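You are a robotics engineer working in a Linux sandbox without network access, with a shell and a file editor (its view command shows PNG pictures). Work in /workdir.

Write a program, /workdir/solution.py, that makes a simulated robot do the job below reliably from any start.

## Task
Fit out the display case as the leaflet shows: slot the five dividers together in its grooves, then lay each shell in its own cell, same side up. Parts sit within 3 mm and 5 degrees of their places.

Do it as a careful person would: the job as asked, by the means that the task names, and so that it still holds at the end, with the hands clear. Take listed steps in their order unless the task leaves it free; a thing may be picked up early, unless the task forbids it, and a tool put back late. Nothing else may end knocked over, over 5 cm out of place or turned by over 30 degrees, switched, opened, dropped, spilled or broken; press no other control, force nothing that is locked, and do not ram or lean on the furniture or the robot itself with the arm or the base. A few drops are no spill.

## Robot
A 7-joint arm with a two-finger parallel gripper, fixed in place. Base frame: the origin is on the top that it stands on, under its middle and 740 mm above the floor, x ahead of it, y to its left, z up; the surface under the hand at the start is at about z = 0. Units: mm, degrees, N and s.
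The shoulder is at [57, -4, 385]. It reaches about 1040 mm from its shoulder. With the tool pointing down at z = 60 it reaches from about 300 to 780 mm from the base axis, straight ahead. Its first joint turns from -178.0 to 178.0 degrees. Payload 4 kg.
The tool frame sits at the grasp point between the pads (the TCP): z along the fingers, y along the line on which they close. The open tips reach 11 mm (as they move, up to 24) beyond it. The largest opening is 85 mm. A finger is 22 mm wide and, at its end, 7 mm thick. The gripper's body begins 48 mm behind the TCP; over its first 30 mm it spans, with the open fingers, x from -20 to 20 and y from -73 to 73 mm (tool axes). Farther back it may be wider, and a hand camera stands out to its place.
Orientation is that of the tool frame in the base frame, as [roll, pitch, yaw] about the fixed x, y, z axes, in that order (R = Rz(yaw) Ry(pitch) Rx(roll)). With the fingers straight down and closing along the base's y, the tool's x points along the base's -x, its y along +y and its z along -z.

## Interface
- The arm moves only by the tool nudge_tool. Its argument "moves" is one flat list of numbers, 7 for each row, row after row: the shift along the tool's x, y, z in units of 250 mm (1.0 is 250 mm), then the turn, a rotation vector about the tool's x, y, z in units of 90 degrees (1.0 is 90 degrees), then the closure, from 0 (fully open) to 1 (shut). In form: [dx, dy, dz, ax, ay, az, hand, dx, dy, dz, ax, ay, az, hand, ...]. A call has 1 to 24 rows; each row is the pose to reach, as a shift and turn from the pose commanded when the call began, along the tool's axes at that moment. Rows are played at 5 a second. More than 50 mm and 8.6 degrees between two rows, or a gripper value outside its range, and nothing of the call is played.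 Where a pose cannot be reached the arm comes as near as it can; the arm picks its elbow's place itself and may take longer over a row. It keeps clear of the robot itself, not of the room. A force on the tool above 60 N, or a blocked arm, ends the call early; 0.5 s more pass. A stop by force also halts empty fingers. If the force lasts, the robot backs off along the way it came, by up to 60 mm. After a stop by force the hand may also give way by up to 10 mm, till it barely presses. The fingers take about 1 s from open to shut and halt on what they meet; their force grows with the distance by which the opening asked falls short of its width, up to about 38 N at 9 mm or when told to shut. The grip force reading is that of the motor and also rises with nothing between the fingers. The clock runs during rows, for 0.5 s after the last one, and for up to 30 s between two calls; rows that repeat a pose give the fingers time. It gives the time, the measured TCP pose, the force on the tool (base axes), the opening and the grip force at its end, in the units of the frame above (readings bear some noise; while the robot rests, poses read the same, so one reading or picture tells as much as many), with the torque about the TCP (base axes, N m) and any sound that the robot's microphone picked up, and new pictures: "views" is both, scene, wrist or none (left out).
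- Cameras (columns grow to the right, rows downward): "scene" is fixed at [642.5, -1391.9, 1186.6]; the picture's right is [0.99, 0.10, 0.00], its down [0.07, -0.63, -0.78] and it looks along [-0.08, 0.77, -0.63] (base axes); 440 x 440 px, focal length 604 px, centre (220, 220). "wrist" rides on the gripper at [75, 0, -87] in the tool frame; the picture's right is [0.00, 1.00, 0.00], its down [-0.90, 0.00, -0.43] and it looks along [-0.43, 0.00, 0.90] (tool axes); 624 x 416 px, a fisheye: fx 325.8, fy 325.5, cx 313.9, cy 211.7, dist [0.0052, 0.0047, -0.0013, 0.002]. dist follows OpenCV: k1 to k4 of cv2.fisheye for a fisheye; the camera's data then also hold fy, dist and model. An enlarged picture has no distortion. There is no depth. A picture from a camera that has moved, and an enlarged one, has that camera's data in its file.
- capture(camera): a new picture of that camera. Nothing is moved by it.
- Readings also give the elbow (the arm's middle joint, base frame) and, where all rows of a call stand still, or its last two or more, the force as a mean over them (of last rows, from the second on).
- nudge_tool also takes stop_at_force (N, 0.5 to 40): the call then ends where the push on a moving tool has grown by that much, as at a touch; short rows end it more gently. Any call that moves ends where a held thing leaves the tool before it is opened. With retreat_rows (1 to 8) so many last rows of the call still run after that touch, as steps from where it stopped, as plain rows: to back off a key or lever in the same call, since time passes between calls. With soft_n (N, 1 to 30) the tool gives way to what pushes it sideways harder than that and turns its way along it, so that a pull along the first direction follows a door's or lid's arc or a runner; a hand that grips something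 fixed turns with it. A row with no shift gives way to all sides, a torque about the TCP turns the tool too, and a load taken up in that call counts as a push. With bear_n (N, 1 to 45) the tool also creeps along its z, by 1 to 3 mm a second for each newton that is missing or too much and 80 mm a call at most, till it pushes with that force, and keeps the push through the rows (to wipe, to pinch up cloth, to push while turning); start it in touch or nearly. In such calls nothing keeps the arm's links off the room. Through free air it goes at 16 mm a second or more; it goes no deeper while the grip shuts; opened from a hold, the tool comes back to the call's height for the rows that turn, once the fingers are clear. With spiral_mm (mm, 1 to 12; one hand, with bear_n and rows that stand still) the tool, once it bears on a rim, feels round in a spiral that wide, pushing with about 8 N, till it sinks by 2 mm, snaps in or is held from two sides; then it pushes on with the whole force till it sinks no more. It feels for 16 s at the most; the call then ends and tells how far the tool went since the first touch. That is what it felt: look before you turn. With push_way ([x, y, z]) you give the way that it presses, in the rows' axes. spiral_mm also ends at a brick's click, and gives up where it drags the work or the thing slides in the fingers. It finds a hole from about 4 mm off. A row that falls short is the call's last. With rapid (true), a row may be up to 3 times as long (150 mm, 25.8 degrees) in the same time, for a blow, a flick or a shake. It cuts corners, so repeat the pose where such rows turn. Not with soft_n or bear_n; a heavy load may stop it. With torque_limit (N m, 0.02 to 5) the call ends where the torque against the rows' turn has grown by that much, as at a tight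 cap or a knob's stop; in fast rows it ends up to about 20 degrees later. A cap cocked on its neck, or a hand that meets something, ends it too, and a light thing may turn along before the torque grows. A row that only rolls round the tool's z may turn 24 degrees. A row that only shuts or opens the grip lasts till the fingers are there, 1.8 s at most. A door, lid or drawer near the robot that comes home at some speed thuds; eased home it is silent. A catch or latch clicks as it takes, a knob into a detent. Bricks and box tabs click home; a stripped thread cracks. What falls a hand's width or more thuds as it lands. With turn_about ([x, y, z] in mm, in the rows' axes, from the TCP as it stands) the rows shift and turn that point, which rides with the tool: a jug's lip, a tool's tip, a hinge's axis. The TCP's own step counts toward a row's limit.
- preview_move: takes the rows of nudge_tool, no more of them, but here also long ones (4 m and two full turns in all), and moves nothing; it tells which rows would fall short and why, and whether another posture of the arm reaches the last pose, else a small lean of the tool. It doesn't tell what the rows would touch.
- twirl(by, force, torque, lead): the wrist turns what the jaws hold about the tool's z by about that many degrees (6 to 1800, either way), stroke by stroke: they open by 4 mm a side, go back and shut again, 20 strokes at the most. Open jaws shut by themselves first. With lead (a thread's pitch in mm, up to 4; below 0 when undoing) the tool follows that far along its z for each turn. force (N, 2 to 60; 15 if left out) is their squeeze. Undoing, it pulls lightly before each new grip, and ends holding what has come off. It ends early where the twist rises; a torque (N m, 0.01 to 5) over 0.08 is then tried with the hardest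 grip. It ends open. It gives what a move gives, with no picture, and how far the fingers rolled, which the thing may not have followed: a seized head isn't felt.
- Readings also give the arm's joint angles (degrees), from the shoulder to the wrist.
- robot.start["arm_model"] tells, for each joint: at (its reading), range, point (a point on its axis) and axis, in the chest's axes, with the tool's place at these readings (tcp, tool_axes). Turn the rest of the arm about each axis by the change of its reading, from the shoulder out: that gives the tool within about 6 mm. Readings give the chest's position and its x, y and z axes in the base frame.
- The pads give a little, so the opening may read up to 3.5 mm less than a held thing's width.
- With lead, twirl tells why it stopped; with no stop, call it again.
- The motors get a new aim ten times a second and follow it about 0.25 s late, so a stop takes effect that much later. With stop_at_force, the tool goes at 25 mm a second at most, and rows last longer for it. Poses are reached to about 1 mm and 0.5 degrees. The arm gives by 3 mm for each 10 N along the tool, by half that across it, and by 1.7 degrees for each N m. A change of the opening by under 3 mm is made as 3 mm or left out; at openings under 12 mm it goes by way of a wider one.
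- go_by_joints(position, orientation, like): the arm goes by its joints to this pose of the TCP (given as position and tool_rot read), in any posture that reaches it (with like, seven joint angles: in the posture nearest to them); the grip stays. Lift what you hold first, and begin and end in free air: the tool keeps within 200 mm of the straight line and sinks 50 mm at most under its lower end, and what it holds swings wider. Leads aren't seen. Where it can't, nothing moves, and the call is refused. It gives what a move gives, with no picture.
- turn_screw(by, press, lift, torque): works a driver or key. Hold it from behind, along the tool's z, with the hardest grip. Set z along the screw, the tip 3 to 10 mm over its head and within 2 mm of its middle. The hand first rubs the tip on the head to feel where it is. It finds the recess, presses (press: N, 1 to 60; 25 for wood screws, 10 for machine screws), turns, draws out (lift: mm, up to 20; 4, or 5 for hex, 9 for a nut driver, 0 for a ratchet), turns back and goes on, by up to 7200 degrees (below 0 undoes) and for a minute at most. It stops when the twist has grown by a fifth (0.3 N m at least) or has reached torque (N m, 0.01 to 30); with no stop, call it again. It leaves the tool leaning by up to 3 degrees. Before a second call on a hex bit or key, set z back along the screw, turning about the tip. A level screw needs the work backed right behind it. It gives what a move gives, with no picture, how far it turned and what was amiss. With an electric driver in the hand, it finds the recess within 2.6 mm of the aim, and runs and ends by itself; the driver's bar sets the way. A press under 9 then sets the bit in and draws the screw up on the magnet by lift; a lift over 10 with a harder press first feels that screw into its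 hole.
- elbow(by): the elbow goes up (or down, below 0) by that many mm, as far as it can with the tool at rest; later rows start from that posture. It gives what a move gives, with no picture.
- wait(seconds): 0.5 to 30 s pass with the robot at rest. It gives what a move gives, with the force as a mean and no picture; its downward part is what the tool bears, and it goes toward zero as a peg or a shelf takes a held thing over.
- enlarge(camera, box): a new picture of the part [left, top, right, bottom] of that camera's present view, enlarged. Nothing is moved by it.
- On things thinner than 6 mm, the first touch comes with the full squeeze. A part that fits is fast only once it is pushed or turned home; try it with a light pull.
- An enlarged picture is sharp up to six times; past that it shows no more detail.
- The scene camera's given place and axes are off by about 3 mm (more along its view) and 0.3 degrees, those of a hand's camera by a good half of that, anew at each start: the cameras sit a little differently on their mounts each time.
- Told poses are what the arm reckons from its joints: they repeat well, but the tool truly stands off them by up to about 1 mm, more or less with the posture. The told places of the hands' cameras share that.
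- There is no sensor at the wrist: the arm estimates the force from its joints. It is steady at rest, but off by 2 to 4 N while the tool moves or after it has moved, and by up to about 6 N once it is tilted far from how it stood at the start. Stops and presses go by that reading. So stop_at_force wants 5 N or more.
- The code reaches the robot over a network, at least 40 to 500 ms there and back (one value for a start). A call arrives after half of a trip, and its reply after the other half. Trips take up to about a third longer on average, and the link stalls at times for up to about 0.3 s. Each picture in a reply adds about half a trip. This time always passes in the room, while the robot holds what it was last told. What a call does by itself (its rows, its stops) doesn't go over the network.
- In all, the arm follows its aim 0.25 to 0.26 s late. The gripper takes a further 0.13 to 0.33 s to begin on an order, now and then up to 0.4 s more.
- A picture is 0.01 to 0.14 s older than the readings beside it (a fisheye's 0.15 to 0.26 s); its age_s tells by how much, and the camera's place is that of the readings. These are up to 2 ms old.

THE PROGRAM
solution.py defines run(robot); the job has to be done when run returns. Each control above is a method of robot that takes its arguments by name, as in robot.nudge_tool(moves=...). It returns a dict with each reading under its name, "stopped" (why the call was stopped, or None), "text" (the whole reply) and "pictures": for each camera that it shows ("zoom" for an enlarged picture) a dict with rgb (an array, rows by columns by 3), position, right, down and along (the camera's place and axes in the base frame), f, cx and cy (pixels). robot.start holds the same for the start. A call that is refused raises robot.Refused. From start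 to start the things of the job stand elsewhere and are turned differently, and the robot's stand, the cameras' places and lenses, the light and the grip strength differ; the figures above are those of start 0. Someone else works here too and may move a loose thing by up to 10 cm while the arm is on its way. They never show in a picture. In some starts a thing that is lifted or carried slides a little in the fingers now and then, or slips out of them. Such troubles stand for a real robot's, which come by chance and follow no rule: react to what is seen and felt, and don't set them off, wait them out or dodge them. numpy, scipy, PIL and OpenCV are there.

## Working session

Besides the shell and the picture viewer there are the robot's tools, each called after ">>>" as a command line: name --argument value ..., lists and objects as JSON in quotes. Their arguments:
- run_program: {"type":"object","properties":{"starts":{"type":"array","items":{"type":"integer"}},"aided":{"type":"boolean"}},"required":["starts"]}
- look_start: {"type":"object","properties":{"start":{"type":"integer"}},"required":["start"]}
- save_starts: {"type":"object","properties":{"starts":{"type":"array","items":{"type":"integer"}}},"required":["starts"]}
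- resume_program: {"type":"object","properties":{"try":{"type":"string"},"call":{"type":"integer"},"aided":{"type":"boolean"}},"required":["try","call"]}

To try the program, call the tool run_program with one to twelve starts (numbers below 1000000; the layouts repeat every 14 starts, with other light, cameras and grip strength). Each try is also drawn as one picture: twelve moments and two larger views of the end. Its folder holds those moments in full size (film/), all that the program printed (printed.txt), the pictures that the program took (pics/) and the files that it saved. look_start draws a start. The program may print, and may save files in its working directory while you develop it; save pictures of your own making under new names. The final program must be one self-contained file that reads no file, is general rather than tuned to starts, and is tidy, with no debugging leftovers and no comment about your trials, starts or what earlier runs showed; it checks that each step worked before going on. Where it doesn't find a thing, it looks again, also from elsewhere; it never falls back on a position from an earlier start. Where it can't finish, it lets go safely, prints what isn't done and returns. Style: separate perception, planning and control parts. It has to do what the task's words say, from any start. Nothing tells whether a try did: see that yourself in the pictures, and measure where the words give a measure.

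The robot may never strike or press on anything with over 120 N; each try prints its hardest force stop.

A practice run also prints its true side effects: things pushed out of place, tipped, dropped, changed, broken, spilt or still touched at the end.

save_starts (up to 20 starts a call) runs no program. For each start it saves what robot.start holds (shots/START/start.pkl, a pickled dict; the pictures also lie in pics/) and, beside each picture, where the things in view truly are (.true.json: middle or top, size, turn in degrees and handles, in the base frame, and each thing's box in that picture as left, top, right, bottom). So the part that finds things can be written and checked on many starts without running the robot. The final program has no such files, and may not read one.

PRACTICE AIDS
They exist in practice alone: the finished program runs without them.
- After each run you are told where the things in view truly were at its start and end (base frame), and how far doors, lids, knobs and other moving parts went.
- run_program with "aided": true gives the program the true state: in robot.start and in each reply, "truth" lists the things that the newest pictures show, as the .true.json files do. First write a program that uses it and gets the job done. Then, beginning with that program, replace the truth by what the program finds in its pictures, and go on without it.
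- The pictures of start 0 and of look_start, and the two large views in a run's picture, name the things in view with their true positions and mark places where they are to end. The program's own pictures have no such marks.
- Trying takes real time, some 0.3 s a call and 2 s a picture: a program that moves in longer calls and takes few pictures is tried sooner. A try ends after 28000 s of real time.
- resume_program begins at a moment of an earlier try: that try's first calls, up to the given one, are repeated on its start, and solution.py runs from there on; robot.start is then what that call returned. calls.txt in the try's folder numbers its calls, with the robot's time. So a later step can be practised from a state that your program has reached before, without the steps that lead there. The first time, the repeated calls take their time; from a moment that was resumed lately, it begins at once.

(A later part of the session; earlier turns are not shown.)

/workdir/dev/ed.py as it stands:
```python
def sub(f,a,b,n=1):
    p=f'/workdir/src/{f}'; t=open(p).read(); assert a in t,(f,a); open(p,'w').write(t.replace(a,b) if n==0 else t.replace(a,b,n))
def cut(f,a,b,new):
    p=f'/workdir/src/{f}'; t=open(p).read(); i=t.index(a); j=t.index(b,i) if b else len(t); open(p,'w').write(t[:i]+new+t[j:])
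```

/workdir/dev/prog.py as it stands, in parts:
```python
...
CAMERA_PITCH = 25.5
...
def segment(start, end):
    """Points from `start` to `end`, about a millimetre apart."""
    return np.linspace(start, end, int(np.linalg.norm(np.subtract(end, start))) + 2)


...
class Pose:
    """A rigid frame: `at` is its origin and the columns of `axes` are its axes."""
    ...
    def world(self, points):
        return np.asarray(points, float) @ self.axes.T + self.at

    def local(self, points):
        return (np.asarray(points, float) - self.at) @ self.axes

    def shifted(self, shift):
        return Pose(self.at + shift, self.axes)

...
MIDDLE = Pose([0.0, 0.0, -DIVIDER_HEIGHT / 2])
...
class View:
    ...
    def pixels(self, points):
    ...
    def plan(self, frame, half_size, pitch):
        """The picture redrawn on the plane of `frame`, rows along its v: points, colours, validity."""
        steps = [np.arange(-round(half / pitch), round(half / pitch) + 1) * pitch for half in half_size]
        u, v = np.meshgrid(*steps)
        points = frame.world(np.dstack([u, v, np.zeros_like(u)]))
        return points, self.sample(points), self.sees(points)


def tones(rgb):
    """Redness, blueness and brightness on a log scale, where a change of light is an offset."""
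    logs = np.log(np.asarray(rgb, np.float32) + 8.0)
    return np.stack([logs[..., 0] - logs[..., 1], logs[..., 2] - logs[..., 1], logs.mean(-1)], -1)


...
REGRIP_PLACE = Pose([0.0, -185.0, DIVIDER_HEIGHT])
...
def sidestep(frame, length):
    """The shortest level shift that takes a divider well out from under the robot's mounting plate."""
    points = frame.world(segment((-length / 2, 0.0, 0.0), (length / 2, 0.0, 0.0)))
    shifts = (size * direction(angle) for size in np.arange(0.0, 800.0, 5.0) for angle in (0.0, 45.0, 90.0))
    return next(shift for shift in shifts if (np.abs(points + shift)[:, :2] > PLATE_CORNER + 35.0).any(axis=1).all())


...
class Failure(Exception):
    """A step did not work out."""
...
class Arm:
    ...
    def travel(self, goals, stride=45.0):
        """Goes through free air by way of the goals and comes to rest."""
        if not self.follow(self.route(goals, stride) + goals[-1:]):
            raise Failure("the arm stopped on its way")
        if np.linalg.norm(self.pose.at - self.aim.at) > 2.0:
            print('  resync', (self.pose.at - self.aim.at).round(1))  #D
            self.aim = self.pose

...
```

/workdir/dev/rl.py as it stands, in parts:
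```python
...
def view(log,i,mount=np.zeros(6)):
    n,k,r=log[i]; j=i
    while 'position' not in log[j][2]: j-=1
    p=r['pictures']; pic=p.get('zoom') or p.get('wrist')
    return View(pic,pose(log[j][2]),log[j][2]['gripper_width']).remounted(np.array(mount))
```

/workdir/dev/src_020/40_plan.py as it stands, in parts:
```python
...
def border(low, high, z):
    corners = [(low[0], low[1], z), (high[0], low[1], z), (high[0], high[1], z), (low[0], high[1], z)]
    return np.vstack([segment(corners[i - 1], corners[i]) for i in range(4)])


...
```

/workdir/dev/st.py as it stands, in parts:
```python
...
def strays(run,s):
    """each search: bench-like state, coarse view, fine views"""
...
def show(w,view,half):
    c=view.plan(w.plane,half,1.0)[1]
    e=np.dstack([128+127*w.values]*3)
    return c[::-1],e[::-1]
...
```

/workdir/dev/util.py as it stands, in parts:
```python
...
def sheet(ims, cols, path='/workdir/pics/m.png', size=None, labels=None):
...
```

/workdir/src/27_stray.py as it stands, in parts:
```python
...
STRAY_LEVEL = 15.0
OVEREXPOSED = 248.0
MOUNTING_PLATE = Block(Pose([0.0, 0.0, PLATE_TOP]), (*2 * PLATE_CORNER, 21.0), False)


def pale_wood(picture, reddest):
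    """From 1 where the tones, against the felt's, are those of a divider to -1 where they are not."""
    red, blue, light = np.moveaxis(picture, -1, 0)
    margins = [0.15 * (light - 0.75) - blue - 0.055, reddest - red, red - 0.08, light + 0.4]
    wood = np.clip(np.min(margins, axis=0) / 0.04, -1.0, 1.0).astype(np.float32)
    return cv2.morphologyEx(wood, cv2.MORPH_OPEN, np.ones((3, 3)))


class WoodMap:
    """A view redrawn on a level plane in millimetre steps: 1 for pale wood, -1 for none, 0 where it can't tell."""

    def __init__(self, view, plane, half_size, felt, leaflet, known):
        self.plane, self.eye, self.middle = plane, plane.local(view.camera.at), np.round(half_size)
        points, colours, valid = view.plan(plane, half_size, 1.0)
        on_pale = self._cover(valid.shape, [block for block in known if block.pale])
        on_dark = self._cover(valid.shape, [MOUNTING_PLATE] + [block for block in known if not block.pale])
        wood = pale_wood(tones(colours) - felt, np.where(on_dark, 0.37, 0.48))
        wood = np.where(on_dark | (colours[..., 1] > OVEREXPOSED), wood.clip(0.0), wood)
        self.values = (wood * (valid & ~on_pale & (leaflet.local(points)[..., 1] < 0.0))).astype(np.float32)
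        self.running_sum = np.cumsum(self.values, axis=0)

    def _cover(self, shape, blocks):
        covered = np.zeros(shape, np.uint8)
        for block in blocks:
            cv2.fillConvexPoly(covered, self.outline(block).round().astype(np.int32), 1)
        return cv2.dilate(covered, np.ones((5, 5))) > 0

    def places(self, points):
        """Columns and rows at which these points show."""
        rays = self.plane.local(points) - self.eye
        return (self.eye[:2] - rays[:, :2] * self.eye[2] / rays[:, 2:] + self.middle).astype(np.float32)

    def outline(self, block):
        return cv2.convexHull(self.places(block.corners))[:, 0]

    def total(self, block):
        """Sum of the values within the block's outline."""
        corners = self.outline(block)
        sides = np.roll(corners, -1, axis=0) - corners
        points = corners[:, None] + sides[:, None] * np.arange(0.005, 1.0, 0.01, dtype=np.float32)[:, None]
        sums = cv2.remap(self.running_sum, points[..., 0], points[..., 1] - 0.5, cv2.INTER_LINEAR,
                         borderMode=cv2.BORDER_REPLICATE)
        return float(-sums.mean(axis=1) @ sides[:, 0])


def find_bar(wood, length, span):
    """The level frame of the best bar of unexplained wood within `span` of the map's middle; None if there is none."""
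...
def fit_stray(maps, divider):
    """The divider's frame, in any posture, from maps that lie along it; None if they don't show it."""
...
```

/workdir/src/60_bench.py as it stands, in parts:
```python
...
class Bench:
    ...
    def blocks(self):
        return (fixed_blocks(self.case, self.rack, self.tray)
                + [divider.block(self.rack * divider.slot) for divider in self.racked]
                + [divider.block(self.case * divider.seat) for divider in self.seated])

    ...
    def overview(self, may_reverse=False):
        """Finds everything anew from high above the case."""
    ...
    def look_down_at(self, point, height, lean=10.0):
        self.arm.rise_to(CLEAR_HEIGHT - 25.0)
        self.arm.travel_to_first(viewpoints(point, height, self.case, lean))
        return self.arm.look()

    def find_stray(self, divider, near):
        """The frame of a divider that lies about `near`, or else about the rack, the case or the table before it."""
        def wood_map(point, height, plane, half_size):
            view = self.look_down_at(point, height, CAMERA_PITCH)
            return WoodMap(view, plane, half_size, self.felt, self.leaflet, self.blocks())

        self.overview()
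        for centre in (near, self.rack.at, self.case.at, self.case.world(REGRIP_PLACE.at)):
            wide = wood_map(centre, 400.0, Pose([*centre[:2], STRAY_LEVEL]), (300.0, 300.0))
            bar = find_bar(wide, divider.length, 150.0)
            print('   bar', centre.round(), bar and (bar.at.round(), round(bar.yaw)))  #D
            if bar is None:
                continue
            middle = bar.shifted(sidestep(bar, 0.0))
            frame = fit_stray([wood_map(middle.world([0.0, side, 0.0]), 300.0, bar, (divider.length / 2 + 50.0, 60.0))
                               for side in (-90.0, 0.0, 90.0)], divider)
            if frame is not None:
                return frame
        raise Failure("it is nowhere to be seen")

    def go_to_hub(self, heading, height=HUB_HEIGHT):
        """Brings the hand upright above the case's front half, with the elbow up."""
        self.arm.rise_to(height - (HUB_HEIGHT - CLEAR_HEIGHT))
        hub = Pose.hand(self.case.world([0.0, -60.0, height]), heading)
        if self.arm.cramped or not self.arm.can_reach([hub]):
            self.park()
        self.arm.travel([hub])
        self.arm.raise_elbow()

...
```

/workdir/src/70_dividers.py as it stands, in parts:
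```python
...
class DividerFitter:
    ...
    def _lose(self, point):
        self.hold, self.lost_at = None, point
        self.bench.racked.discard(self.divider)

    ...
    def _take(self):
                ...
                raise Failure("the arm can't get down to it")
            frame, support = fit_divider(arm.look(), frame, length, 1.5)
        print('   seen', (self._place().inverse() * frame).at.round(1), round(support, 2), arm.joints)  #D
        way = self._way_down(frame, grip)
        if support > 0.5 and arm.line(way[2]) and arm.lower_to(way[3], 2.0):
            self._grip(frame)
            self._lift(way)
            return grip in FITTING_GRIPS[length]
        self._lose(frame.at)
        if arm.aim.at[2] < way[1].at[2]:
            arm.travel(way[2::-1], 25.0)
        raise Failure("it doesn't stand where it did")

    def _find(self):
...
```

```bash
cd /workdir/dev; cat st.py; sed -n '/\[338 /,/\[4[0-9][0-9] /p' ../runs/036_start538/out.txt | cut -c1-170 | head -20; grep -h "DIVIDER right" ../runs/03[4-6]_*/out.txt | cut -d' ' -f3- | sort | uniq -c
```

```text
from fits import *
def strays(run,s):
    """each search: bench-like state, coarse view, fine views"""
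    log=L(run,s); M=mount_of(run,s); out=[]; racked=set(DIVIDERS); seated=set(); D={d.name:d for d in DIVIDERS}; cur=None
    for l in open(f'/workdir/runs/{run:03d}_start{s}/out.txt'):
        m=re.match(r'\[(\d+) \d+s\] +(.*)',l)
        if not m: continue
        i,t=int(m[1]),m[2]
        if t.startswith('DIVIDER'):
            d=D[' '.join(t.split()[1:4])]
            if cur and d is not cur: seated.add(cur)
            cur=d; racked.discard(d)
        if re.match(r'overview \d',t):
            P=[eval(x) for x in re.findall(r'\(.*?\)',t)]; v=view(log,i,M)
            case,_=fit_edges(v,Pose.flat(*P[0]),case_edges,1); rack=Pose.flat(*P[1]); tray=Pose.flat(*P[2])
            leaf=case*Pose.flat(*P[3])*Pose(np.zeros(3),turn('x',-28))
            _,c,val=v.plan(case,(300,300),6); felt=felt_tones(tones(c),val)
        if t.startswith('bar'):
            blocks=fixed_blocks(case,rack,tray)+[d.block(rack*d.slot) for d in racked]+[d.block(case*d.seat) for d in seated]
            c=np.array(re.search(r'\[(.*?)\]',t)[1].split(),float)
            out.append(dict(i=i,d=cur,centre=c,view=view(log,i,M),felt=felt,leaf=leaf,blocks=blocks,case=case,fine=[],truth=[x for x in log[i][2].get('truth',[]) if 'divider' in x['name']]))
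        if t.startswith('stray ['):
            js=[j for j in range(out[-1]['i']+1,i+1) if log[j][0]=='capture']; out[-1]['fine']=[view(log,j,M) for j in js]
    return out
def show(w,view,half):
    c=view.plan(w.plane,half,1.0)[1]
    e=np.dstack([128+127*w.values]*3)
    return c[::-1],e[::-1]
if __name__=='__main__':
    import sys
    ims=[]
    for a in sys.argv[1:]:
        run,s,k=map(int,a.split(',')); o=strays(run,s)[k]
        pl=Pose([*o['centre'][:2],15],o['case'].axes); w=WoodMap(o['view'],pl,(250,170),o['felt'],o['leaf'],o['blocks']); ims+=show(w,o['view'],(250,170))
    sheet(ims,2,size=620)
[338 434s]    stray [-3.5  8.2  4.2 -0.6 -0.6  3.6] [0.0, 5.7, 6.9] 5310
[338 434s] STRAY [ 31.7 221.9  19.2] 2.4 [0.01 0.06 1.  ]
[348 444s] DIVIDER right short divider (78.0, 35.0) [ 0. 40.  0.]
[352 448s]    seen [-0.  -0.7  0. ] 1.0 [ 23.   57.1 -25.4 123.9  -1.7  29.6 141.2]
[361 461s]    case [ 1.36 -0.91] 0.03 0.83
[363 465s]   STOP stopped in row 6: the force on the tool changed by as much as was asked; the commanded pose now lies on the ro [487.6 112.9  37.6] [487.9 113.   29.7] [
[364 466s]    rested [-0.3 -0.   1.9] [-1.4  2.6  2.1]
[371 473s] DIVIDER right short divider (-5.0, 12.0) [0. 0. 0.]
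[375 476s]    seen [-0.   0.2  0. ] 1.0 [  2.6  50.9 -18.1 112.5  23.4  32.4 150.3]
[383 494s]    case [ 0.3  -0.06] -0.07 0.78
[383 494s]    held [0.   0.61 0.  ] 0.97 -1.0673277005553246
[386 498s]    squared [-0.2  0.5  0.5]
[396 510s]    case [0.07 0.4 ] 0.02 0.84
[396 510s]    held [0.   0.09 0.  ] 1.0 0.25763267930597067
[396 510s]    error 0.28 0.02 0.14
[399 513s]    entered True 0.16560490429401398 [ 0.1 -0.2 13. ] [-0.6  0.3  5.3]
[400 514s]    DOWN -0.2 [0.14 0.35 0.3 ] [-5.4 -1.7 20.8] [ 74.8  69.7  54.5  93.7 -52.9  53.6 -85.7]
     28 DIVIDER right short divider (-5.0, 12.0) [0. 0. 0.]
      1 DIVIDER right short divider (0.0, 30.0) [35.  0.  0.]
      1 DIVIDER right short divider (0.0, 30.0) [40.  0.  0.]
      2 DIVIDER right short divider (0.0, 30.0) [45.  0.  0.]
      4 DIVIDER right short divider (52.0, 20.0) [ 0. 40.  0.]
      3 DIVIDER right short divider (60.0, 25.0) [ 0. 40.  0.]
      1 DIVIDER right short divider (60.0, 25.0) [ 0. 45.  0.]
      2 DIVIDER right short divider (60.0, 25.0) [20.  0.  0.]
      3 DIVIDER right short divider (60.0, 25.0) [30.  0.  0.]
      1 DIVIDER right short divider (60.0, 25.0) [35.  0.  0.]
      1 DIVIDER right short divider (60.0, 25.0) [40.  0.  0.]
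      3 DIVIDER right short divider (70.0, 30.0) [30.  0.  0.]
      3 DIVIDER right short divider (70.0, 30.0) [40.  0.  0.]
      1 DIVIDER right short divider (70.0, 30.0) [50.  0.  0.]
      2 DIVIDER right short divider (70.0, 30.0) [60.  0.  0.]
      2 DIVIDER right short divider (78.0, 30.0) [ 0. 40.  0.]
      2 DIVIDER right short divider (78.0, 35.0) [ 0. 40.  0.]
```

```bash
cd /workdir/dev; python3 - <<'EOF'
from ed import *
sub('27_stray.py','''class WoodMap:''','''def felt_outline(view, felt):
    """Corners of the felt that the view shows, a little inside the table's wooden border."""
    points, colours, valid = view.plan(Pose([*view.camera.at[:2], 0.0]), (700.0, 700.0), 4.0)
    is_felt = valid & np.all(np.abs(tones(colours) - felt) < FELT_SPREAD, axis=-1)
    inner = points[cv2.erode(is_felt.astype(np.uint8), np.ones((5, 5))) > 0]
    return inner[cv2.convexHull(inner[:, :2].astype(np.float32), returnPoints=False)[:, 0]] if len(inner) else inner


class WoodMap:''')
sub('27_stray.py','''OVEREXPOSED = 248.0
''','''OVEREXPOSED = 248.0
FELT_SPREAD = (0.09, 0.12, 0.9)
''')
sub('27_stray.py','''        self.values = (wood * (valid & ~on_pale & (leaflet.local(points)[..., 1] < 0.0))).astype(np.float32)
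''','''        valid &= self._cover(valid.shape, [felt_outline(view, felt)]) & (leaflet.local(points)[..., 1] < 0.0)
        self.values = (wood * (valid & ~on_pale)).astype(np.float32)
''')
sub('27_stray.py','[block for block in known if block.pale]','[block.corners for block in known if block.pale]')
sub('27_stray.py','[MOUNTING_PLATE] + [block for block in known if not block.pale]','[block.corners for block in (MOUNTING_PLATE, *known) if not block.pale]')
sub('27_stray.py','''    def _cover(self, shape, blocks):
        covered = np.zeros(shape, np.uint8)
        for block in blocks:
            cv2.fillConvexPoly(covered, self.outline(block).round().astype(np.int32), 1)
''','''    def _cover(self, shape, bodies):
        covered = np.zeros(shape, np.uint8)
        for corners in filter(len, bodies):
            cv2.fillConvexPoly(covered, self.outline(corners).round().astype(np.int32), 1)
''')
sub('27_stray.py','''    def outline(self, block):
        return cv2.convexHull(self.places(block.corners))[:, 0]''','''    def outline(self, corners):
        return cv2.convexHull(self.places(corners))[:, 0]''')
sub('27_stray.py','corners = self.outline(block)','corners = self.outline(block.corners)')
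sub('70_dividers.py','''        self._lose(frame.at)
        if arm.aim.at[2] < way[1].at[2]:
            arm.travel(way[2::-1], 25.0)
        raise Failure("it doesn't stand where it did")
''','''        if arm.cramped:
            self.blocked.add(grip)
        else:
            self._lose(frame.at)
        if arm.aim.at[2] < way[1].at[2]:
            arm.travel(way[2::-1], 25.0)
        raise Failure("the arm can't get down to it" if arm.cramped else "it doesn't stand where it did")
''')
EOF
python3 build.py; cat > z13.py <<'EOF'
from st import *
ims=[]
for run,s,k in ((36,533,0),(36,539,0),(36,538,0),(36,538,2),(36,537,0),(34,509,0),(24,404,0),(24,410,0)):
    o=strays(run,s)[k]
    for v in (o['view'],)+tuple(o['fine'][:1]):
        P=felt_outline(v,o['felt']); im=v.rgb.copy()
        for a,b in zip(P,np.roll(P,-1,0)): cv2.polylines(im,[v.pixels(segment(a,b)).clip(-999,999).round().astype(np.int32)],False,(255,0,255),2)
        ims.append(im)
sheet(ims,4,size=380)
EOF
python3 z13.py
```

```text
(no output)
```

View /workdir/pics/m.png

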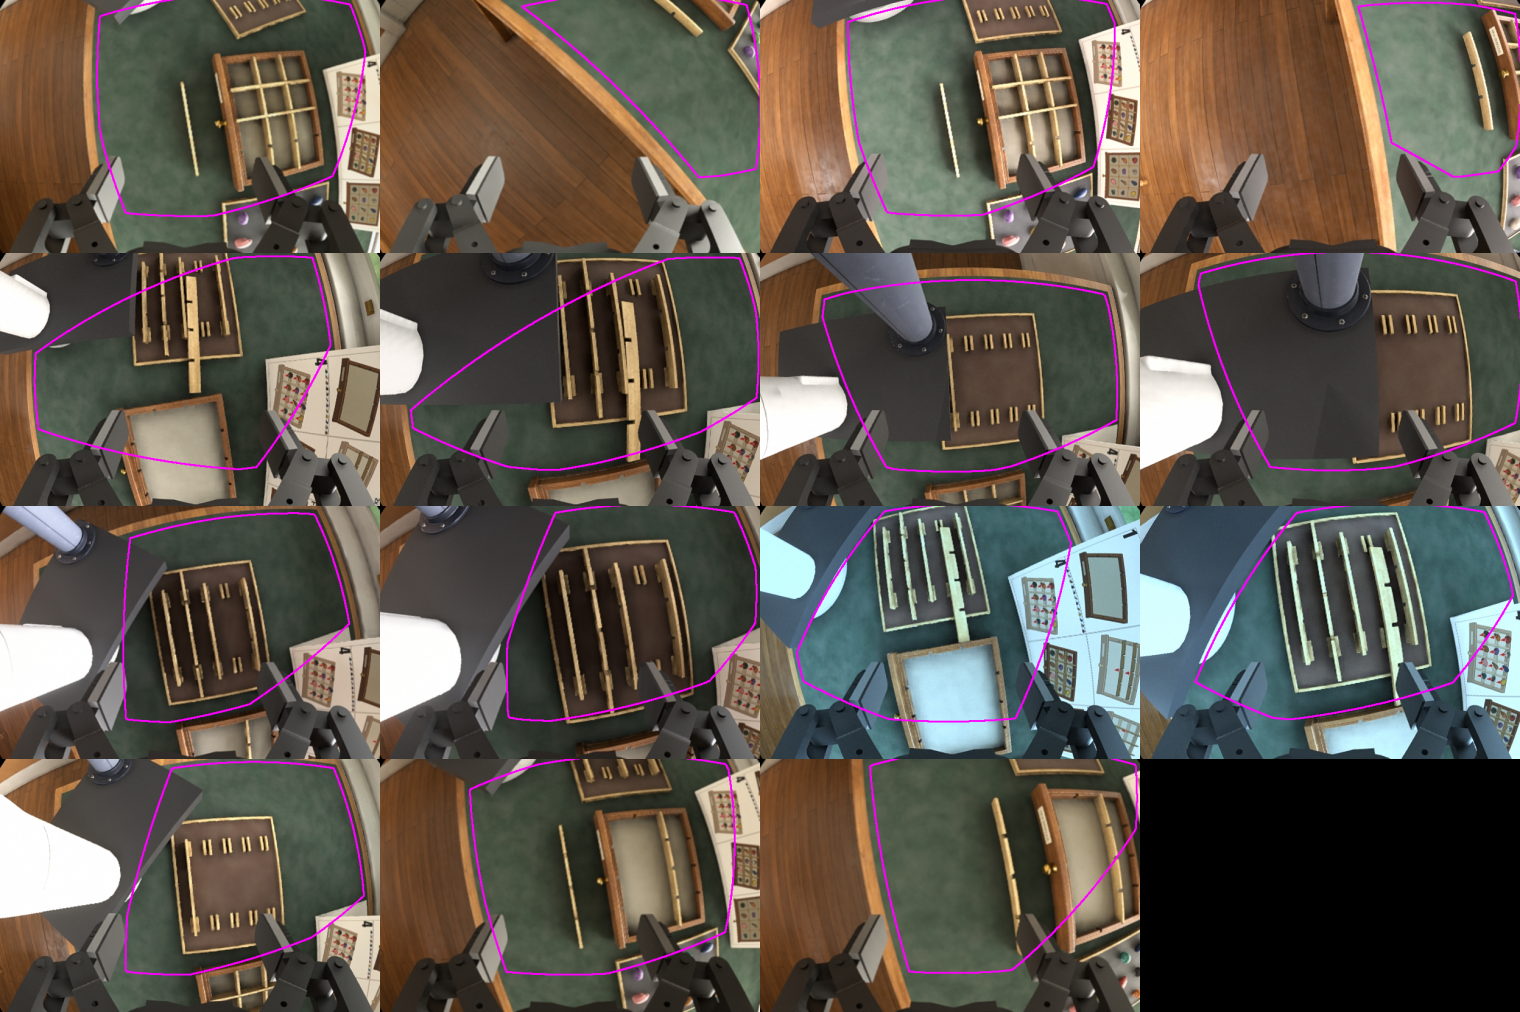

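```bash
cd /workdir/dev; python3 - <<'EOF'
from ed import *
cut('27_stray.py','def felt_outline','class WoodMap','''def bare_felt(view, felt):
    """Points where the view shows the felt, a little away from other things and from the table's wooden border."""
    points, colours, valid = view.plan(Pose([*view.camera.at[:2], 0.0]), (700.0, 700.0), 4.0)
    is_felt = valid & np.all(np.abs(tones(colours) - felt) < FELT_SPREAD, axis=-1)
    return points[cv2.erode(is_felt.astype(np.uint8), np.ones((5, 5))) > 0]


''')
sub('27_stray.py','''        valid &= self._cover(valid.shape, [felt_outline(view, felt)]) & (leaflet.local(points)[..., 1] < 0.0)
        self.values = (wood * (valid & ~on_pale)).astype(np.float32)
''','''        on_table = self._cover(valid.shape, [np.vstack([bare_felt(view, felt), *(block.corners for block in known)])])
        valid &= on_table & ~on_pale & (leaflet.local(points)[..., 1] < 0.0)
        self.values = (wood * valid).astype(np.float32)
''')
sub('27_stray.py','filter(len, bodies)','bodies')
cut('60_bench.py','    def find_stray','    def go_to_hub','''    def find_stray(self, divider, near):
        """The frame of a divider that lies about `near`, or else about the rack, the case or the table before it."""
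        self.overview()
        places = (near, self.rack.at, self.case.at, self.case.world(REGRIP_PLACE.at))
        for centre, span in [(near, 60.0)] + [(place, 150.0) for place in places]:
            wide = self._map_wood(centre, 400.0, Pose([*centre[:2], STRAY_LEVEL]), (300.0, 300.0))
            bar = find_bar(wide, divider.length, span)
            print('   bar', centre.round(), bar and (bar.at.round(), round(bar.yaw)))  #D
            if bar is None:
                continue
            middle, half_size = bar.shifted(sidestep(bar, 0.0)), (divider.length / 2 + 50.0, 60.0)
            maps = [self._map_wood(middle.world([0.0, side, 0.0]), 300.0, bar, half_size) for side in (-90.0, 0.0, 90.0)]
            frame = fit_stray(maps, divider)
            if frame is not None:
                return frame
        raise Failure("it is nowhere to be seen")

    def _map_wood(self, point, height, plane, half_size):
        view = self.look_down_at(point, height, CAMERA_PITCH)
        return WoodMap(view, plane, half_size, self.felt, self.leaflet, self.blocks())

''')
EOF
python3 build.py; cat > t_bar.py <<'EOF'
from st import *
import sys,glob
from multiprocessing import Pool
def one(a):
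    run,s=a; res=[]; txt=open(f"/workdir/runs/{run:03d}_start{s}/out.txt").read()
    if "mount" not in txt: return res
    for k,o in enumerate(strays(run,s)[:5]):
        d=o['d']
        w=WoodMap(o['view'],Pose([*o['centre'][:2],STRAY_LEVEL]),(300.,300.),o['felt'],o['leaf'],o['blocks'])
        old=re.search(rf"\[{o['i']} \d+s\] +bar \[.*?\] (.*)",txt)[1].replace('array','').replace(' ','')
        f=lambda b: b and (*b.at[:2].round().tolist(),round(b.yaw))
        res.append(f"{run},{s},{k} near {o['centre'][:2]} old {old} | 60: {f(find_bar(w,d.length,60.))} 150: {f(find_bar(w,d.length,150.))}")
    return res
if __name__=='__main__':
    jobs=[(int(f.split('/')[-2][:3]),int(f.split('/')[-2][9:])) for f in sorted(glob.glob('/workdir/runs/0[23]*/out.txt')) if '  bar ' in open(f).read() and int(f.split('/')[-2][:3])>22]
    with Pool(2) as p:
        for res in p.imap(one,jobs): print('\n'.join(res),flush=True)
EOF
timeout 550 python3 t_bar.py
```

```text
23,301,0 near [253. 318.] old (([145.,335.,15.]),3) | 60: (192.0, 337.0, 3) 150: (132.0, 334.0, 3)
23,301,1 near [386. 269.] old (([399.,201.,15.]),0) | 60: (382.0, 282.0, -2) 150: (382.0, 282.0, -2)
23,303,0 near [429.   2.] old (([348.,102.,15.]),-44) | 60: (397.0, 56.0, -44) 150: (349.0, 101.0, -44)
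23,303,1 near [455. -82.] old (([463.,-50.,15.]),-48) | 60: (471.0, -58.0, -48) 150: (471.0, -58.0, -48)
23,303,2 near [472. -56.] old (([481.,-57.,15.]),-44) | 60: (481.0, -56.0, -44) 150: (481.0, -56.0, -44)
23,303,3 near [480. -60.] old (([489.,-45.,15.]),-84) | 60: (490.0, -46.0, -82) 150: (490.0, -46.0, -82)
23,307,0 near [245. 313.] old None | 60: (206.0, 328.0, -2) 150: (110.0, 331.0, -2)
23,307,1 near [ 75. 297.] old (([133.,331.,15.]),-2) | 60: (122.0, 332.0, -2) 150: (121.0, 332.0, -2)
23,307,2 near [370. 266.] old None | 60: (355.0, 218.0, -3) 150: (355.0, 218.0, -3)
23,307,3 near [ 74. 297.] old None | 60: None 150: None
23,307,4 near [370. 295.] old (([381.,203.,15.]),2) | 60: (357.0, 217.0, -3) 150: (369.0, 211.0, -3)
24,403,0 near [290. 246.] old (([292.,244.,15.]),-39) | 60: (292.0, 244.0, -39) 150: (292.0, 244.0, -39)
24,404,0 near [198.  77.] old (([200.,73.,15.]),-48) | 60: (201.0, 73.0, -48) 150: (201.0, 73.0, -48)
24,404,1 near [198.  77.] old (([201.,74.,15.]),-48) | 60: (201.0, 73.0, -48) 150: (201.0, 73.0, -48)
24,404,2 near [198.  77.] old (([201.,72.,15.]),-48) | 60: (201.0, 73.0, -48) 150: (201.0, 73.0, -48)
24,404,3 near [198.  77.] old (([201.,74.,15.]),-48) | 60: (201.0, 73.0, -48) 150: (201.0, 73.0, -48)
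24,404,4 near [198.  77.] old (([201.,74.,15.]),-48) | 60: (200.0, 73.0, -48) 150: (200.0, 73.0, -48)
24,405,0 near [ 77. 297.] old (([78.,299.,15.]),0) | 60: (78.0, 298.0, 0) 150: (78.0, 298.0, 0)
24,408,0 near [370. 302.] old (([266.,302.,15.]),0) | 60: (310.0, 302.0, 0) 150: (266.0, 301.0, 2)
24,410,0 near [ 340. -196.] old (([340.,-197.,15.]),-48) | 60: (339.0, -197.0, -48) 150: (339.0, -197.0, -48)
27,414,0 near [ 359. -208.] old (([404.,-152.,15.]),-45) | 60: (398.0, -146.0, -45) 150: (398.0, -146.0, -45)
27,414,1 near [ 395. -158.] old (([356.,-148.,15.]),48) | 60: (357.0, -148.0, 48) 150: (357.0, -148.0, 48)
27,414,2 near [ 337. -174.] old (([366.,-164.,15.]),60) | 60: (366.0, -164.0, 60) 150: (366.0, -164.0, 60)
27,414,3 near [ 344. -187.] old (([359.,-185.,15.]),63) | 60: (359.0, -184.0, 63) 150: (359.0, -184.0, 63)
27,414,4 near [ 344. -199.] old (([365.,-169.,15.]),64) | 60: (366.0, -170.0, 64) 150: (366.0, -170.0, 64)
31,414,0 near [239. 151.] old (([243.,148.,15.]),-29) | 60: (242.0, 148.0, -29) 150: (242.0, 148.0, -29)
34,509,0 near [377.  60.] old (([325.,155.,15.]),-50) | 60: (355.0, 120.0, -50) 150: (324.0, 156.0, -50)
35,521,0 near [299. 242.] old (([303.,240.,15.]),-46) | 60: (302.0, 240.0, -46) 150: (302.0, 240.0, -46)
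36,533,0 near [ 354. -202.] old (([188.,-347.,15.]),-6) | 60: (355.0, -201.0, -40) 150: (355.0, -201.0, -40)
36,533,1 near [ 150. -370.] old (([150.,-307.,15.]),-45) | 60: None 150: None
36,533,2 near [ 171. -343.] old (([190.,-354.,15.]),-46) | 60: None 150: None
36,533,3 near [ 206. -349.] old (([150.,-307.,15.]),-45) | 60: None 150: None
36,533,4 near [ 226. -283.] old (([129.,-284.,15.]),-46) | 60: None 150: (354.0, -202.0, -42)
36,535,0 near [ 346. -177.] old (([193.,-331.,15.]),-3) | 60: (345.0, -176.0, -45) 150: (345.0, -176.0, -45)
36,535,1 near [240. 189.] old None | 60: None 150: None
36,535,2 near [477. -48.] old (([353.,-168.,15.]),-34) | 60: None 150: (352.0, -167.0, -34)
36,535,3 near [ 345. -178.] old (([346.,-177.,15.]),-45) | 60: (346.0, -177.0, -45) 150: (346.0, -177.0, -45)
36,537,0 near [218. 139.] old (([217.,141.,15.]),-48) | 60: (217.0, 140.0, -48) 150: (217.0, 140.0, -48)
36,537,1 near [203.  99.] old (([198.,105.,15.]),-48) | 60: (198.0, 105.0, -48) 150: (198.0, 105.0, -48)
36,538,0 near [207. 311.] old (([104.,319.,15.]),-2) | 60: (147.0, 318.0, -2) 150: (104.0, 319.0, -2)
36,538,1 near [ 50. 261.] old (([48.,261.,15.]),3) | 60: (55.0, 261.0, 3) 150: (55.0, 261.0, 3)
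36,538,2 near [ 31. 221.] old (([36.,214.,15.]),3) | 60: (35.0, 214.0, 3) 150: (35.0, 214.0, 3)
36,539,0 near [386. 115.] old (([371.,-106.,15.]),39) | 60: None 150: None
36,539,1 near [ 78. 304.] old None | 60: None 150: None
36,539,2 near [387. 300.] old None | 60: None 150: None
36,539,3 near [386. 115.] old (([372.,-106.,15.]),39) | 60: None 150: None
36,539,4 near [386. 115.] old (([371.,-106.,15.]),39) | 60: None 150: None
```

```bash
cd /workdir/dev; cat > z14.py <<'EOF'
from st import *
ims=[]
for run,s,k in ((36,539,0),(36,533,0),(36,535,0),(24,410,0)):
    o=strays(run,s)[k]
    pl=Pose([*o['centre'][:2],15],o['case'].axes); w=WoodMap(o['view'],pl,(120,30),o['felt'],o['leaf'],o['blocks']); ims+=show(w,o['view'],(120,30))
    c=o['view'].plan(pl,(120,30),1.)[1]; j=c[:,60:180].mean((1,2)).argmax(); print(s,o['felt'].round(2))
    for r in range(j-4,j+5): print('  ',c[r,60:180].mean(0).round(),(tones(c[r,60:180])-o['felt']).mean(0).round(2),w.values[r,60:180].mean().round(1))
sheet(ims,2,size=720)
EOF
python3 z14.py
```

```text
539 [-0.08 -0.14  4.45]
   [61. 56. 37.] [ 0.16 -0.2  -0.39] -0.8
   [117. 108.  85.] [ 0.15 -0.08  0.24] -0.7
   [204. 194. 167.] [0.13 0.   0.82] -0.7
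   [251. 248. 224.] [0.09 0.04 1.07] -0.3
   [255. 255. 234.] [0.08 0.06 1.09] 0.0
   [255. 255. 233.] [0.08 0.05 1.09] 0.0
   [253. 251. 228.] [0.08 0.05 1.08] -0.1
   [218. 214. 188.] [0.1  0.02 0.91] -0.7
   [144. 142. 119.] [ 0.09 -0.03  0.49] -0.8
533 [-0.12 -0.2   4.03]
   [82. 76. 50.] [ 0.18 -0.18  0.28] 0.9
   [138. 129.  93.] [ 0.18 -0.12  0.79] 0.9
   [195. 184. 137.] [ 0.17 -0.08  1.14] 1.0
   [230. 218. 164.] [ 0.17 -0.07  1.31] 1.0
   [242. 229. 173.] [ 0.17 -0.07  1.36] 1.0
   [236. 223. 169.] [ 0.17 -0.07  1.34] 1.0
   [209. 199. 151.] [ 0.17 -0.07  1.22] 1.0
   [158. 150. 112.] [ 0.17 -0.08  0.94] 0.8
   [98. 93. 65.] [ 0.16 -0.13  0.46] 0.6
535 [-0.13 -0.11  4.07]
   [75. 71. 52.] [ 0.18 -0.16  0.2 ] 0.4
   [131. 125.  99.] [ 0.17 -0.1   0.76] 0.7
   [181. 174. 141.] [ 0.16 -0.08  1.08] 0.9
   [207. 201. 164.] [ 0.16 -0.08  1.22] 1.0
   [213. 207. 169.] [ 0.15 -0.08  1.25] 1.0
   [204. 198. 161.] [ 0.16 -0.08  1.2 ] 1.0
   [175. 169. 138.] [ 0.16 -0.08  1.05] 1.0
   [127. 123.  98.] [ 0.15 -0.1   0.73] 0.8
   [79. 79. 61.] [ 0.12 -0.11  0.3 ] -0.2
410 [-0.08 -0.22  4.02]
   [67. 58. 35.] [ 0.21 -0.22  0.06] 0.9
   [117. 101.  67.] [ 0.22 -0.16  0.59] 1.0
   [171. 148. 103.] [ 0.22 -0.12  0.96] 1.0
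   [208. 180. 127.] [ 0.22 -0.12  1.14] 1.0
   [221. 191. 134.] [ 0.23 -0.12  1.2 ] 1.0
   [216. 186. 130.] [ 0.23 -0.12  1.18] 1.0
   [194. 166. 117.] [ 0.23 -0.12  1.07] 1.0
   [150. 129.  89.] [ 0.23 -0.13  0.83] 0.9
   [97. 83. 54.] [ 0.22 -0.17  0.39] 0.9
```

View /workdir/pics/m.png

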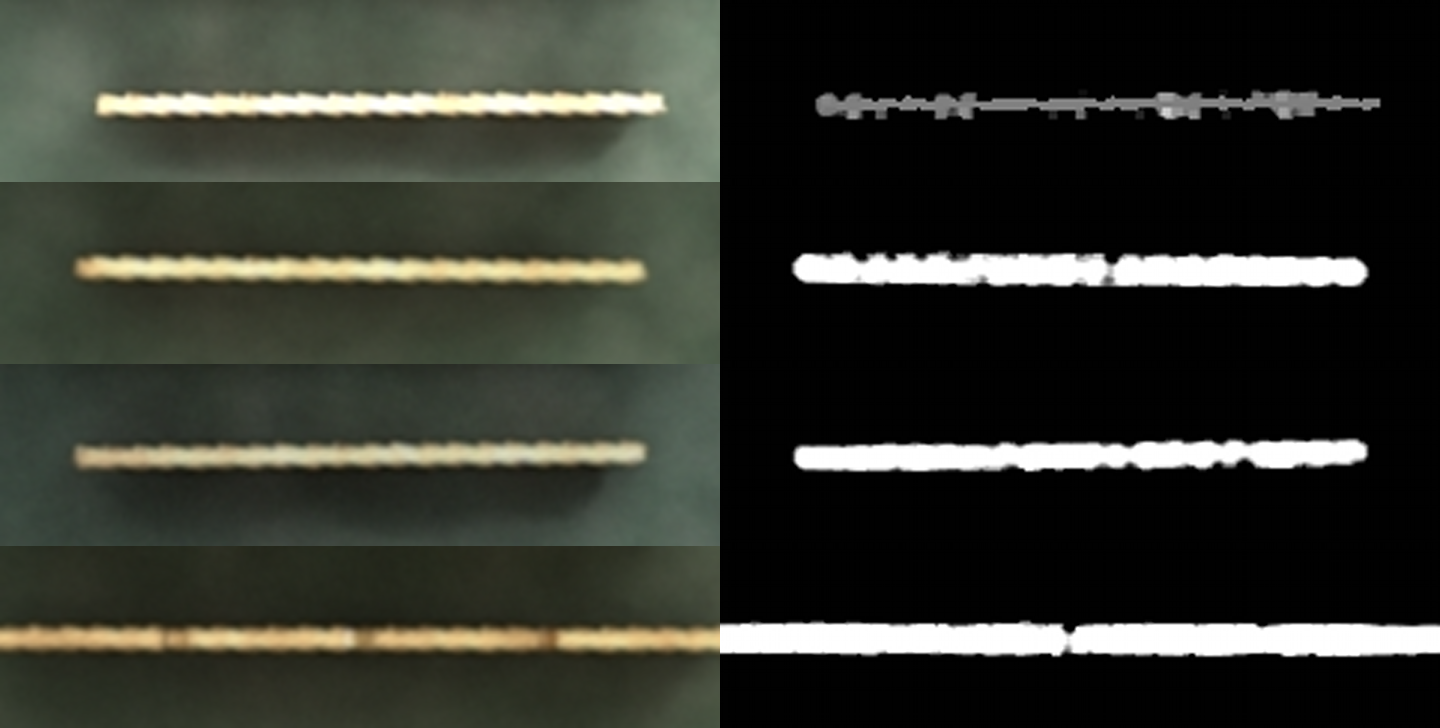

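```bash
cd /workdir/dev; python3 - <<'EOF'
from ed import *
cut('27_stray.py','def bare_felt','def bare_felt','''def glare(picture):
    """Where the tones, against the felt's, show something narrow so bright that its colour is washed out."""
    bright = ((picture[..., 2] > 0.65) & (picture[..., 1] < 0.11)).astype(np.uint8)
    return cv2.morphologyEx(bright, cv2.MORPH_TOPHAT, np.ones((33, 33))) > 0


''')
cut('27_stray.py','        points, colours, valid = view.plan(plane, half_size, 1.0)','        self.running_sum','''        points, colours, valid = view.plan(plane, half_size, 1.0)
        self.values, picture = np.zeros(valid.shape, np.float32), tones(colours) - felt
        pale, dark = ([block.corners for block in known if block.pale == kind] for kind in (True, False))
        on_dark = self._cover([MOUNTING_PLATE.corners, *dark])
        wood = pale_wood(picture, np.where(on_dark, 0.37, 0.48))
        wood = np.where(on_dark | (colours[..., 1] > OVEREXPOSED), wood.clip(0.0), wood)
        wood[glare(picture) & ~self._cover([MOUNTING_PLATE.corners, np.vstack(dark)])] = 1.0
        on_table = self._cover([np.vstack([bare_felt(view, felt), *pale, *dark])])
        valid &= on_table & ~self._cover(pale) & (leaflet.local(points)[..., 1] < 0.0)
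        self.values[valid] = wood[valid]
''')
sub('27_stray.py','''    def _cover(self, shape, bodies):
        covered = np.zeros(shape, np.uint8)
''','''    def _cover(self, bodies):
        covered = np.zeros(self.values.shape, np.uint8)
''')
sub('60_bench.py','''        places = (near, self.rack.at, self.case.at, self.case.world(REGRIP_PLACE.at))
        for centre, span in [(near, 60.0)] + [(place, 150.0) for place in places]:
''','''        for centre in (near, self.rack.at, self.case.at, self.case.world(REGRIP_PLACE.at)):
''')
sub('60_bench.py','find_bar(wide, divider.length, span)','find_bar(wide, divider.length, 150.0)')
sub('60_bench.py','''            middle, half_size = bar.shifted(sidestep(bar, 0.0)), (divider.length / 2 + 50.0, 60.0)
            maps = [self._map_wood(middle.world([0.0, side, 0.0]), 300.0, bar, half_size) for side in (-90.0, 0.0, 90.0)]
            frame = fit_stray(maps, divider)
''','''            eyes = bar.shifted(sidestep(bar, 0.0)).world([[0.0, side, 0.0] for side in (-90.0, 0.0, 90.0)])
            maps = [self._map_wood(eye, 300.0, bar, (divider.length / 2 + 50.0, 60.0)) for eye in eyes]
            frame = fit_stray(maps, divider)
''')
EOF
python3 build.py; cat > t_bar.py <<'EOF'
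from st import *
import sys,glob,io,contextlib
from multiprocessing import Pool
def one(a):
    run,s=a; res=[]; txt=open(f"/workdir/runs/{run:03d}_start{s}/out.txt").read()
    if "mount" not in txt: return res
    for k,o in enumerate(strays(run,s)[:3 if run<36 else 4]):
        d=o['d']
        w=WoodMap(o['view'],Pose([*o['centre'][:2],STRAY_LEVEL]),(300.,300.),o['felt'],o['leaf'],o['blocks'])
        old=re.search(rf"\[{o['i']} \d+s\] +bar \[.*?\] (.*)",txt)[1].replace('array','').replace(' ','')
        f=lambda b: b and (*b.at[:2].round().tolist(),round(b.yaw))
        bar=find_bar(w,d.length,150.); fit=None; buf=io.StringIO()
        if bar is not None and o['fine']:
            with contextlib.redirect_stdout(buf):
                fit=fit_stray([WoodMap(v,bar,(d.length/2+50,60.),o['felt'],o['leaf'],o['blocks']) for v in o['fine']],d)
        was=re.search(rf"\[{o['i']} \d+s\] +bar.*\n(?:.* (?:stray \[|notches).*\n)*.*STRAY (.*)",txt)
        res.append(f"{run},{s},{k} {old} -> {f(bar)} | {was and ' '.join(was[1].split())} -> {fit and ((fit*MIDDLE).at.round(1).tolist(),round(fit.yaw,1),fit.axes[2].round(2).tolist())}".replace(', ',','))
    return res
if __name__=='__main__':
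    jobs=[(int(f.split('/')[-2][:3]),int(f.split('/')[-2][9:])) for f in sorted(glob.glob('/workdir/runs/0[23]*/out.txt')) if '  bar ' in open(f).read() and int(f.split('/')[-2][:3])>23]
    with Pool(2) as p:
        for res in p.imap(one,jobs): print('\n'.join(res),flush=True)
EOF
timeout 560 python3 t_bar.py
```

```text
24,403,0 (([292.,244.,15.]),-39) -> (292.0,244.0,-39) | [289. 246.7 19.9] -39.3 [-0.01 0.06 1. ] -> ([289.0,246.4,20.0],-39.3,[0.03,-0.07,1.0])
24,404,0 (([200.,73.,15.]),-48) -> (201.0,73.0,-48) | None -> None
24,404,1 (([201.,74.,15.]),-48) -> (201.0,73.0,-48) | None -> None
24,404,2 (([201.,72.,15.]),-48) -> (201.0,73.0,-48) | None -> None
24,405,0 (([78.,299.,15.]),0) -> (78.0,299.0,-2) | [ 75.6 297.9 19.9] -1.2 [ 0.01 -0.19 0.98] -> ([75.3,297.9,19.2],-1.3,[-0.01,-0.19,0.98])
24,408,0 (([266.,302.,15.]),0) -> (266.0,301.0,2) | [267.5 301.4 27. ] 1.0 [-0.13 0.99 -0.03] -> ([267.6,301.4,27.0],1.0,[-0.13,0.99,0.04])
24,410,0 (([340.,-197.,15.]),-48) -> (339.0,-197.0,-48) | [ 340.9 -197.6 11.7] -48.0 [-0.01 0.15 0.99] -> ([340.4,-197.0,11.9],-48.0,[-0.02,0.15,0.99])
27,414,0 (([404.,-152.,15.]),-45) -> (398.0,-146.0,-45) | [ 395.1 -158.2 47.6] -44.5 [-0. 0.39 0.92] -> ([391.5,-148.1,54.8],-44.5,[0.01,1.0,0.07])
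27,414,1 (([356.,-148.,15.]),48) -> (348.0,-211.0,-57) | [ 338.8 -171.9 39.2] 45.6 [ 0.21 -0.19 0.96] -> ([349.1,-200.5,54.2],-55.4,[0.1,0.19,0.98])
27,414,2 (([366.,-164.,15.]),60) -> (366.0,-164.0,60) | [ 350. -188.7 36.2] 60.0 [ 0.2 -0.51 0.83] -> ([350.3,-188.1,36.3],60.1,[0.2,-0.51,0.84])
31,414,0 (([243.,148.,15.]),-29) -> (242.0,148.0,-29) | [239.9 150.3 20.1] -28.2 [0.01 0.1 0.99] -> ([239.7,150.3,20.1],-28.3,[0.0,0.12,0.99])
34,509,0 (([325.,155.,15.]),-50) -> (324.0,156.0,-50) | [324.1 154.7 17.1] -49.2 [ 0. -0.99 -0.1 ] -> ([324.0,154.9,17.0],-49.3,[0.01,-0.99,-0.1])
35,521,0 (([303.,240.,15.]),-46) -> (487.0,209.0,-48) | [299.8 242.7 20.6] -46.9 [0.02 0.08 1. ] -> ([510.5,186.8,9.3],-45.8,[-0.31,-0.95,-0.04])
36,533,0 (([188.,-347.,15.]),-6) -> (355.0,-201.0,-42) | [ 152.1 -359.2 22.2] -11.0 [-0.31 0.95 0.02] -> ([354.3,-203.2,13.2],-42.1,[0.01,-0.19,0.98])
36,533,1 (([150.,-307.,15.]),-45) -> None | [ 178.3 -335.4 2.8] -44.9 [-0. 0.99 0.14] -> None
36,533,2 (([190.,-354.,15.]),-46) -> None | [ 199.2 -357.1 4.8] -44.2 [-0.04 -0.99 -0.13] -> None
36,533,3 (([150.,-307.,15.]),-45) -> (378.0,-474.0,9) | [ 133. -290.9 2.4] -44.8 [-0.02 -1. -0.09] -> None
36,535,0 (([193.,-331.,15.]),-3) -> (346.0,-177.0,-45) | None -> ([346.4,-176.6,10.2],-45.1,[-0.01,-0.11,0.99])
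36,535,1 None -> None | None -> None
36,535,2 (([353.,-168.,15.]),-34) -> (510.0,174.0,-50) | None -> None
36,535,3 (([346.,-177.,15.]),-45) -> (346.0,-177.0,-45) | [ 346.7 -177. 11.4] -45.4 [-0.02 0.1 0.99] -> ([346.4,-176.5,12.0],-45.1,[0.01,0.1,1.0])
36,537,0 (([217.,141.,15.]),-48) -> (217.0,140.0,-48) | None -> ([217.9,141.5,22.5],-48.1,[0.01,0.05,1.0])
36,537,1 (([198.,105.,15.]),-48) -> (198.0,105.0,-48) | [197.3 105.8 17. ] -47.7 [0.01 0.09 1. ] -> ([197.2,105.7,16.5],-48.0,[0.0,0.09,1.0])
36,538,0 (([104.,319.,15.]),-2) -> (104.0,319.0,-2) | [103.7 319.1 15.8] -0.6 [0.03 1. 0.08] -> ([103.6,319.3,15.9],-0.6,[0.03,1.0,0.06])
36,538,1 (([48.,261.,15.]),3) -> (55.0,261.0,3) | [ 50.4 262.1 21.7] 2.4 [-0. 0.07 1. ] -> ([51.1,262.1,21.4],2.4,[0.01,0.08,1.0])
36,538,2 (([36.,214.,15.]),3) -> (35.0,214.0,3) | [ 31.7 221.9 19.2] 2.4 [0.01 0.06 1. ] -> ([32.1,221.9,18.8],2.4,[0.0,0.07,1.0])
36,539,0 (([371.,-106.,15.]),39) -> (393.0,111.0,0) | None -> ([392.3,112.0,8.5],-0.1,[0.0,-0.07,1.0])
36,539,1 None -> None | None -> None
36,539,2 None -> (259.0,480.0,-7) | None -> None
36,539,3 (([372.,-106.,15.]),39) -> (394.0,111.0,0) | None -> ([391.3,110.0,10.6],-1.7,[0.03,-0.08,1.0])
```

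```bash
cd /workdir/dev; cat > z14.py <<'EOF'
from st import *
ims=[]
for run,s,k in ((35,521,0),(36,539,2),(36,533,3),(27,414,1)):
    o=strays(run,s)[k]
    pl=Pose([*o['centre'][:2],15],o['case'].axes); w=WoodMap(o['view'],pl,(280,260),o['felt'],o['leaf'],o['blocks']); ims+=show(w,o['view'],(280,260))
sheet(ims,4,size=380)
EOF
python3 z14.py
```

```text
(no output)
```

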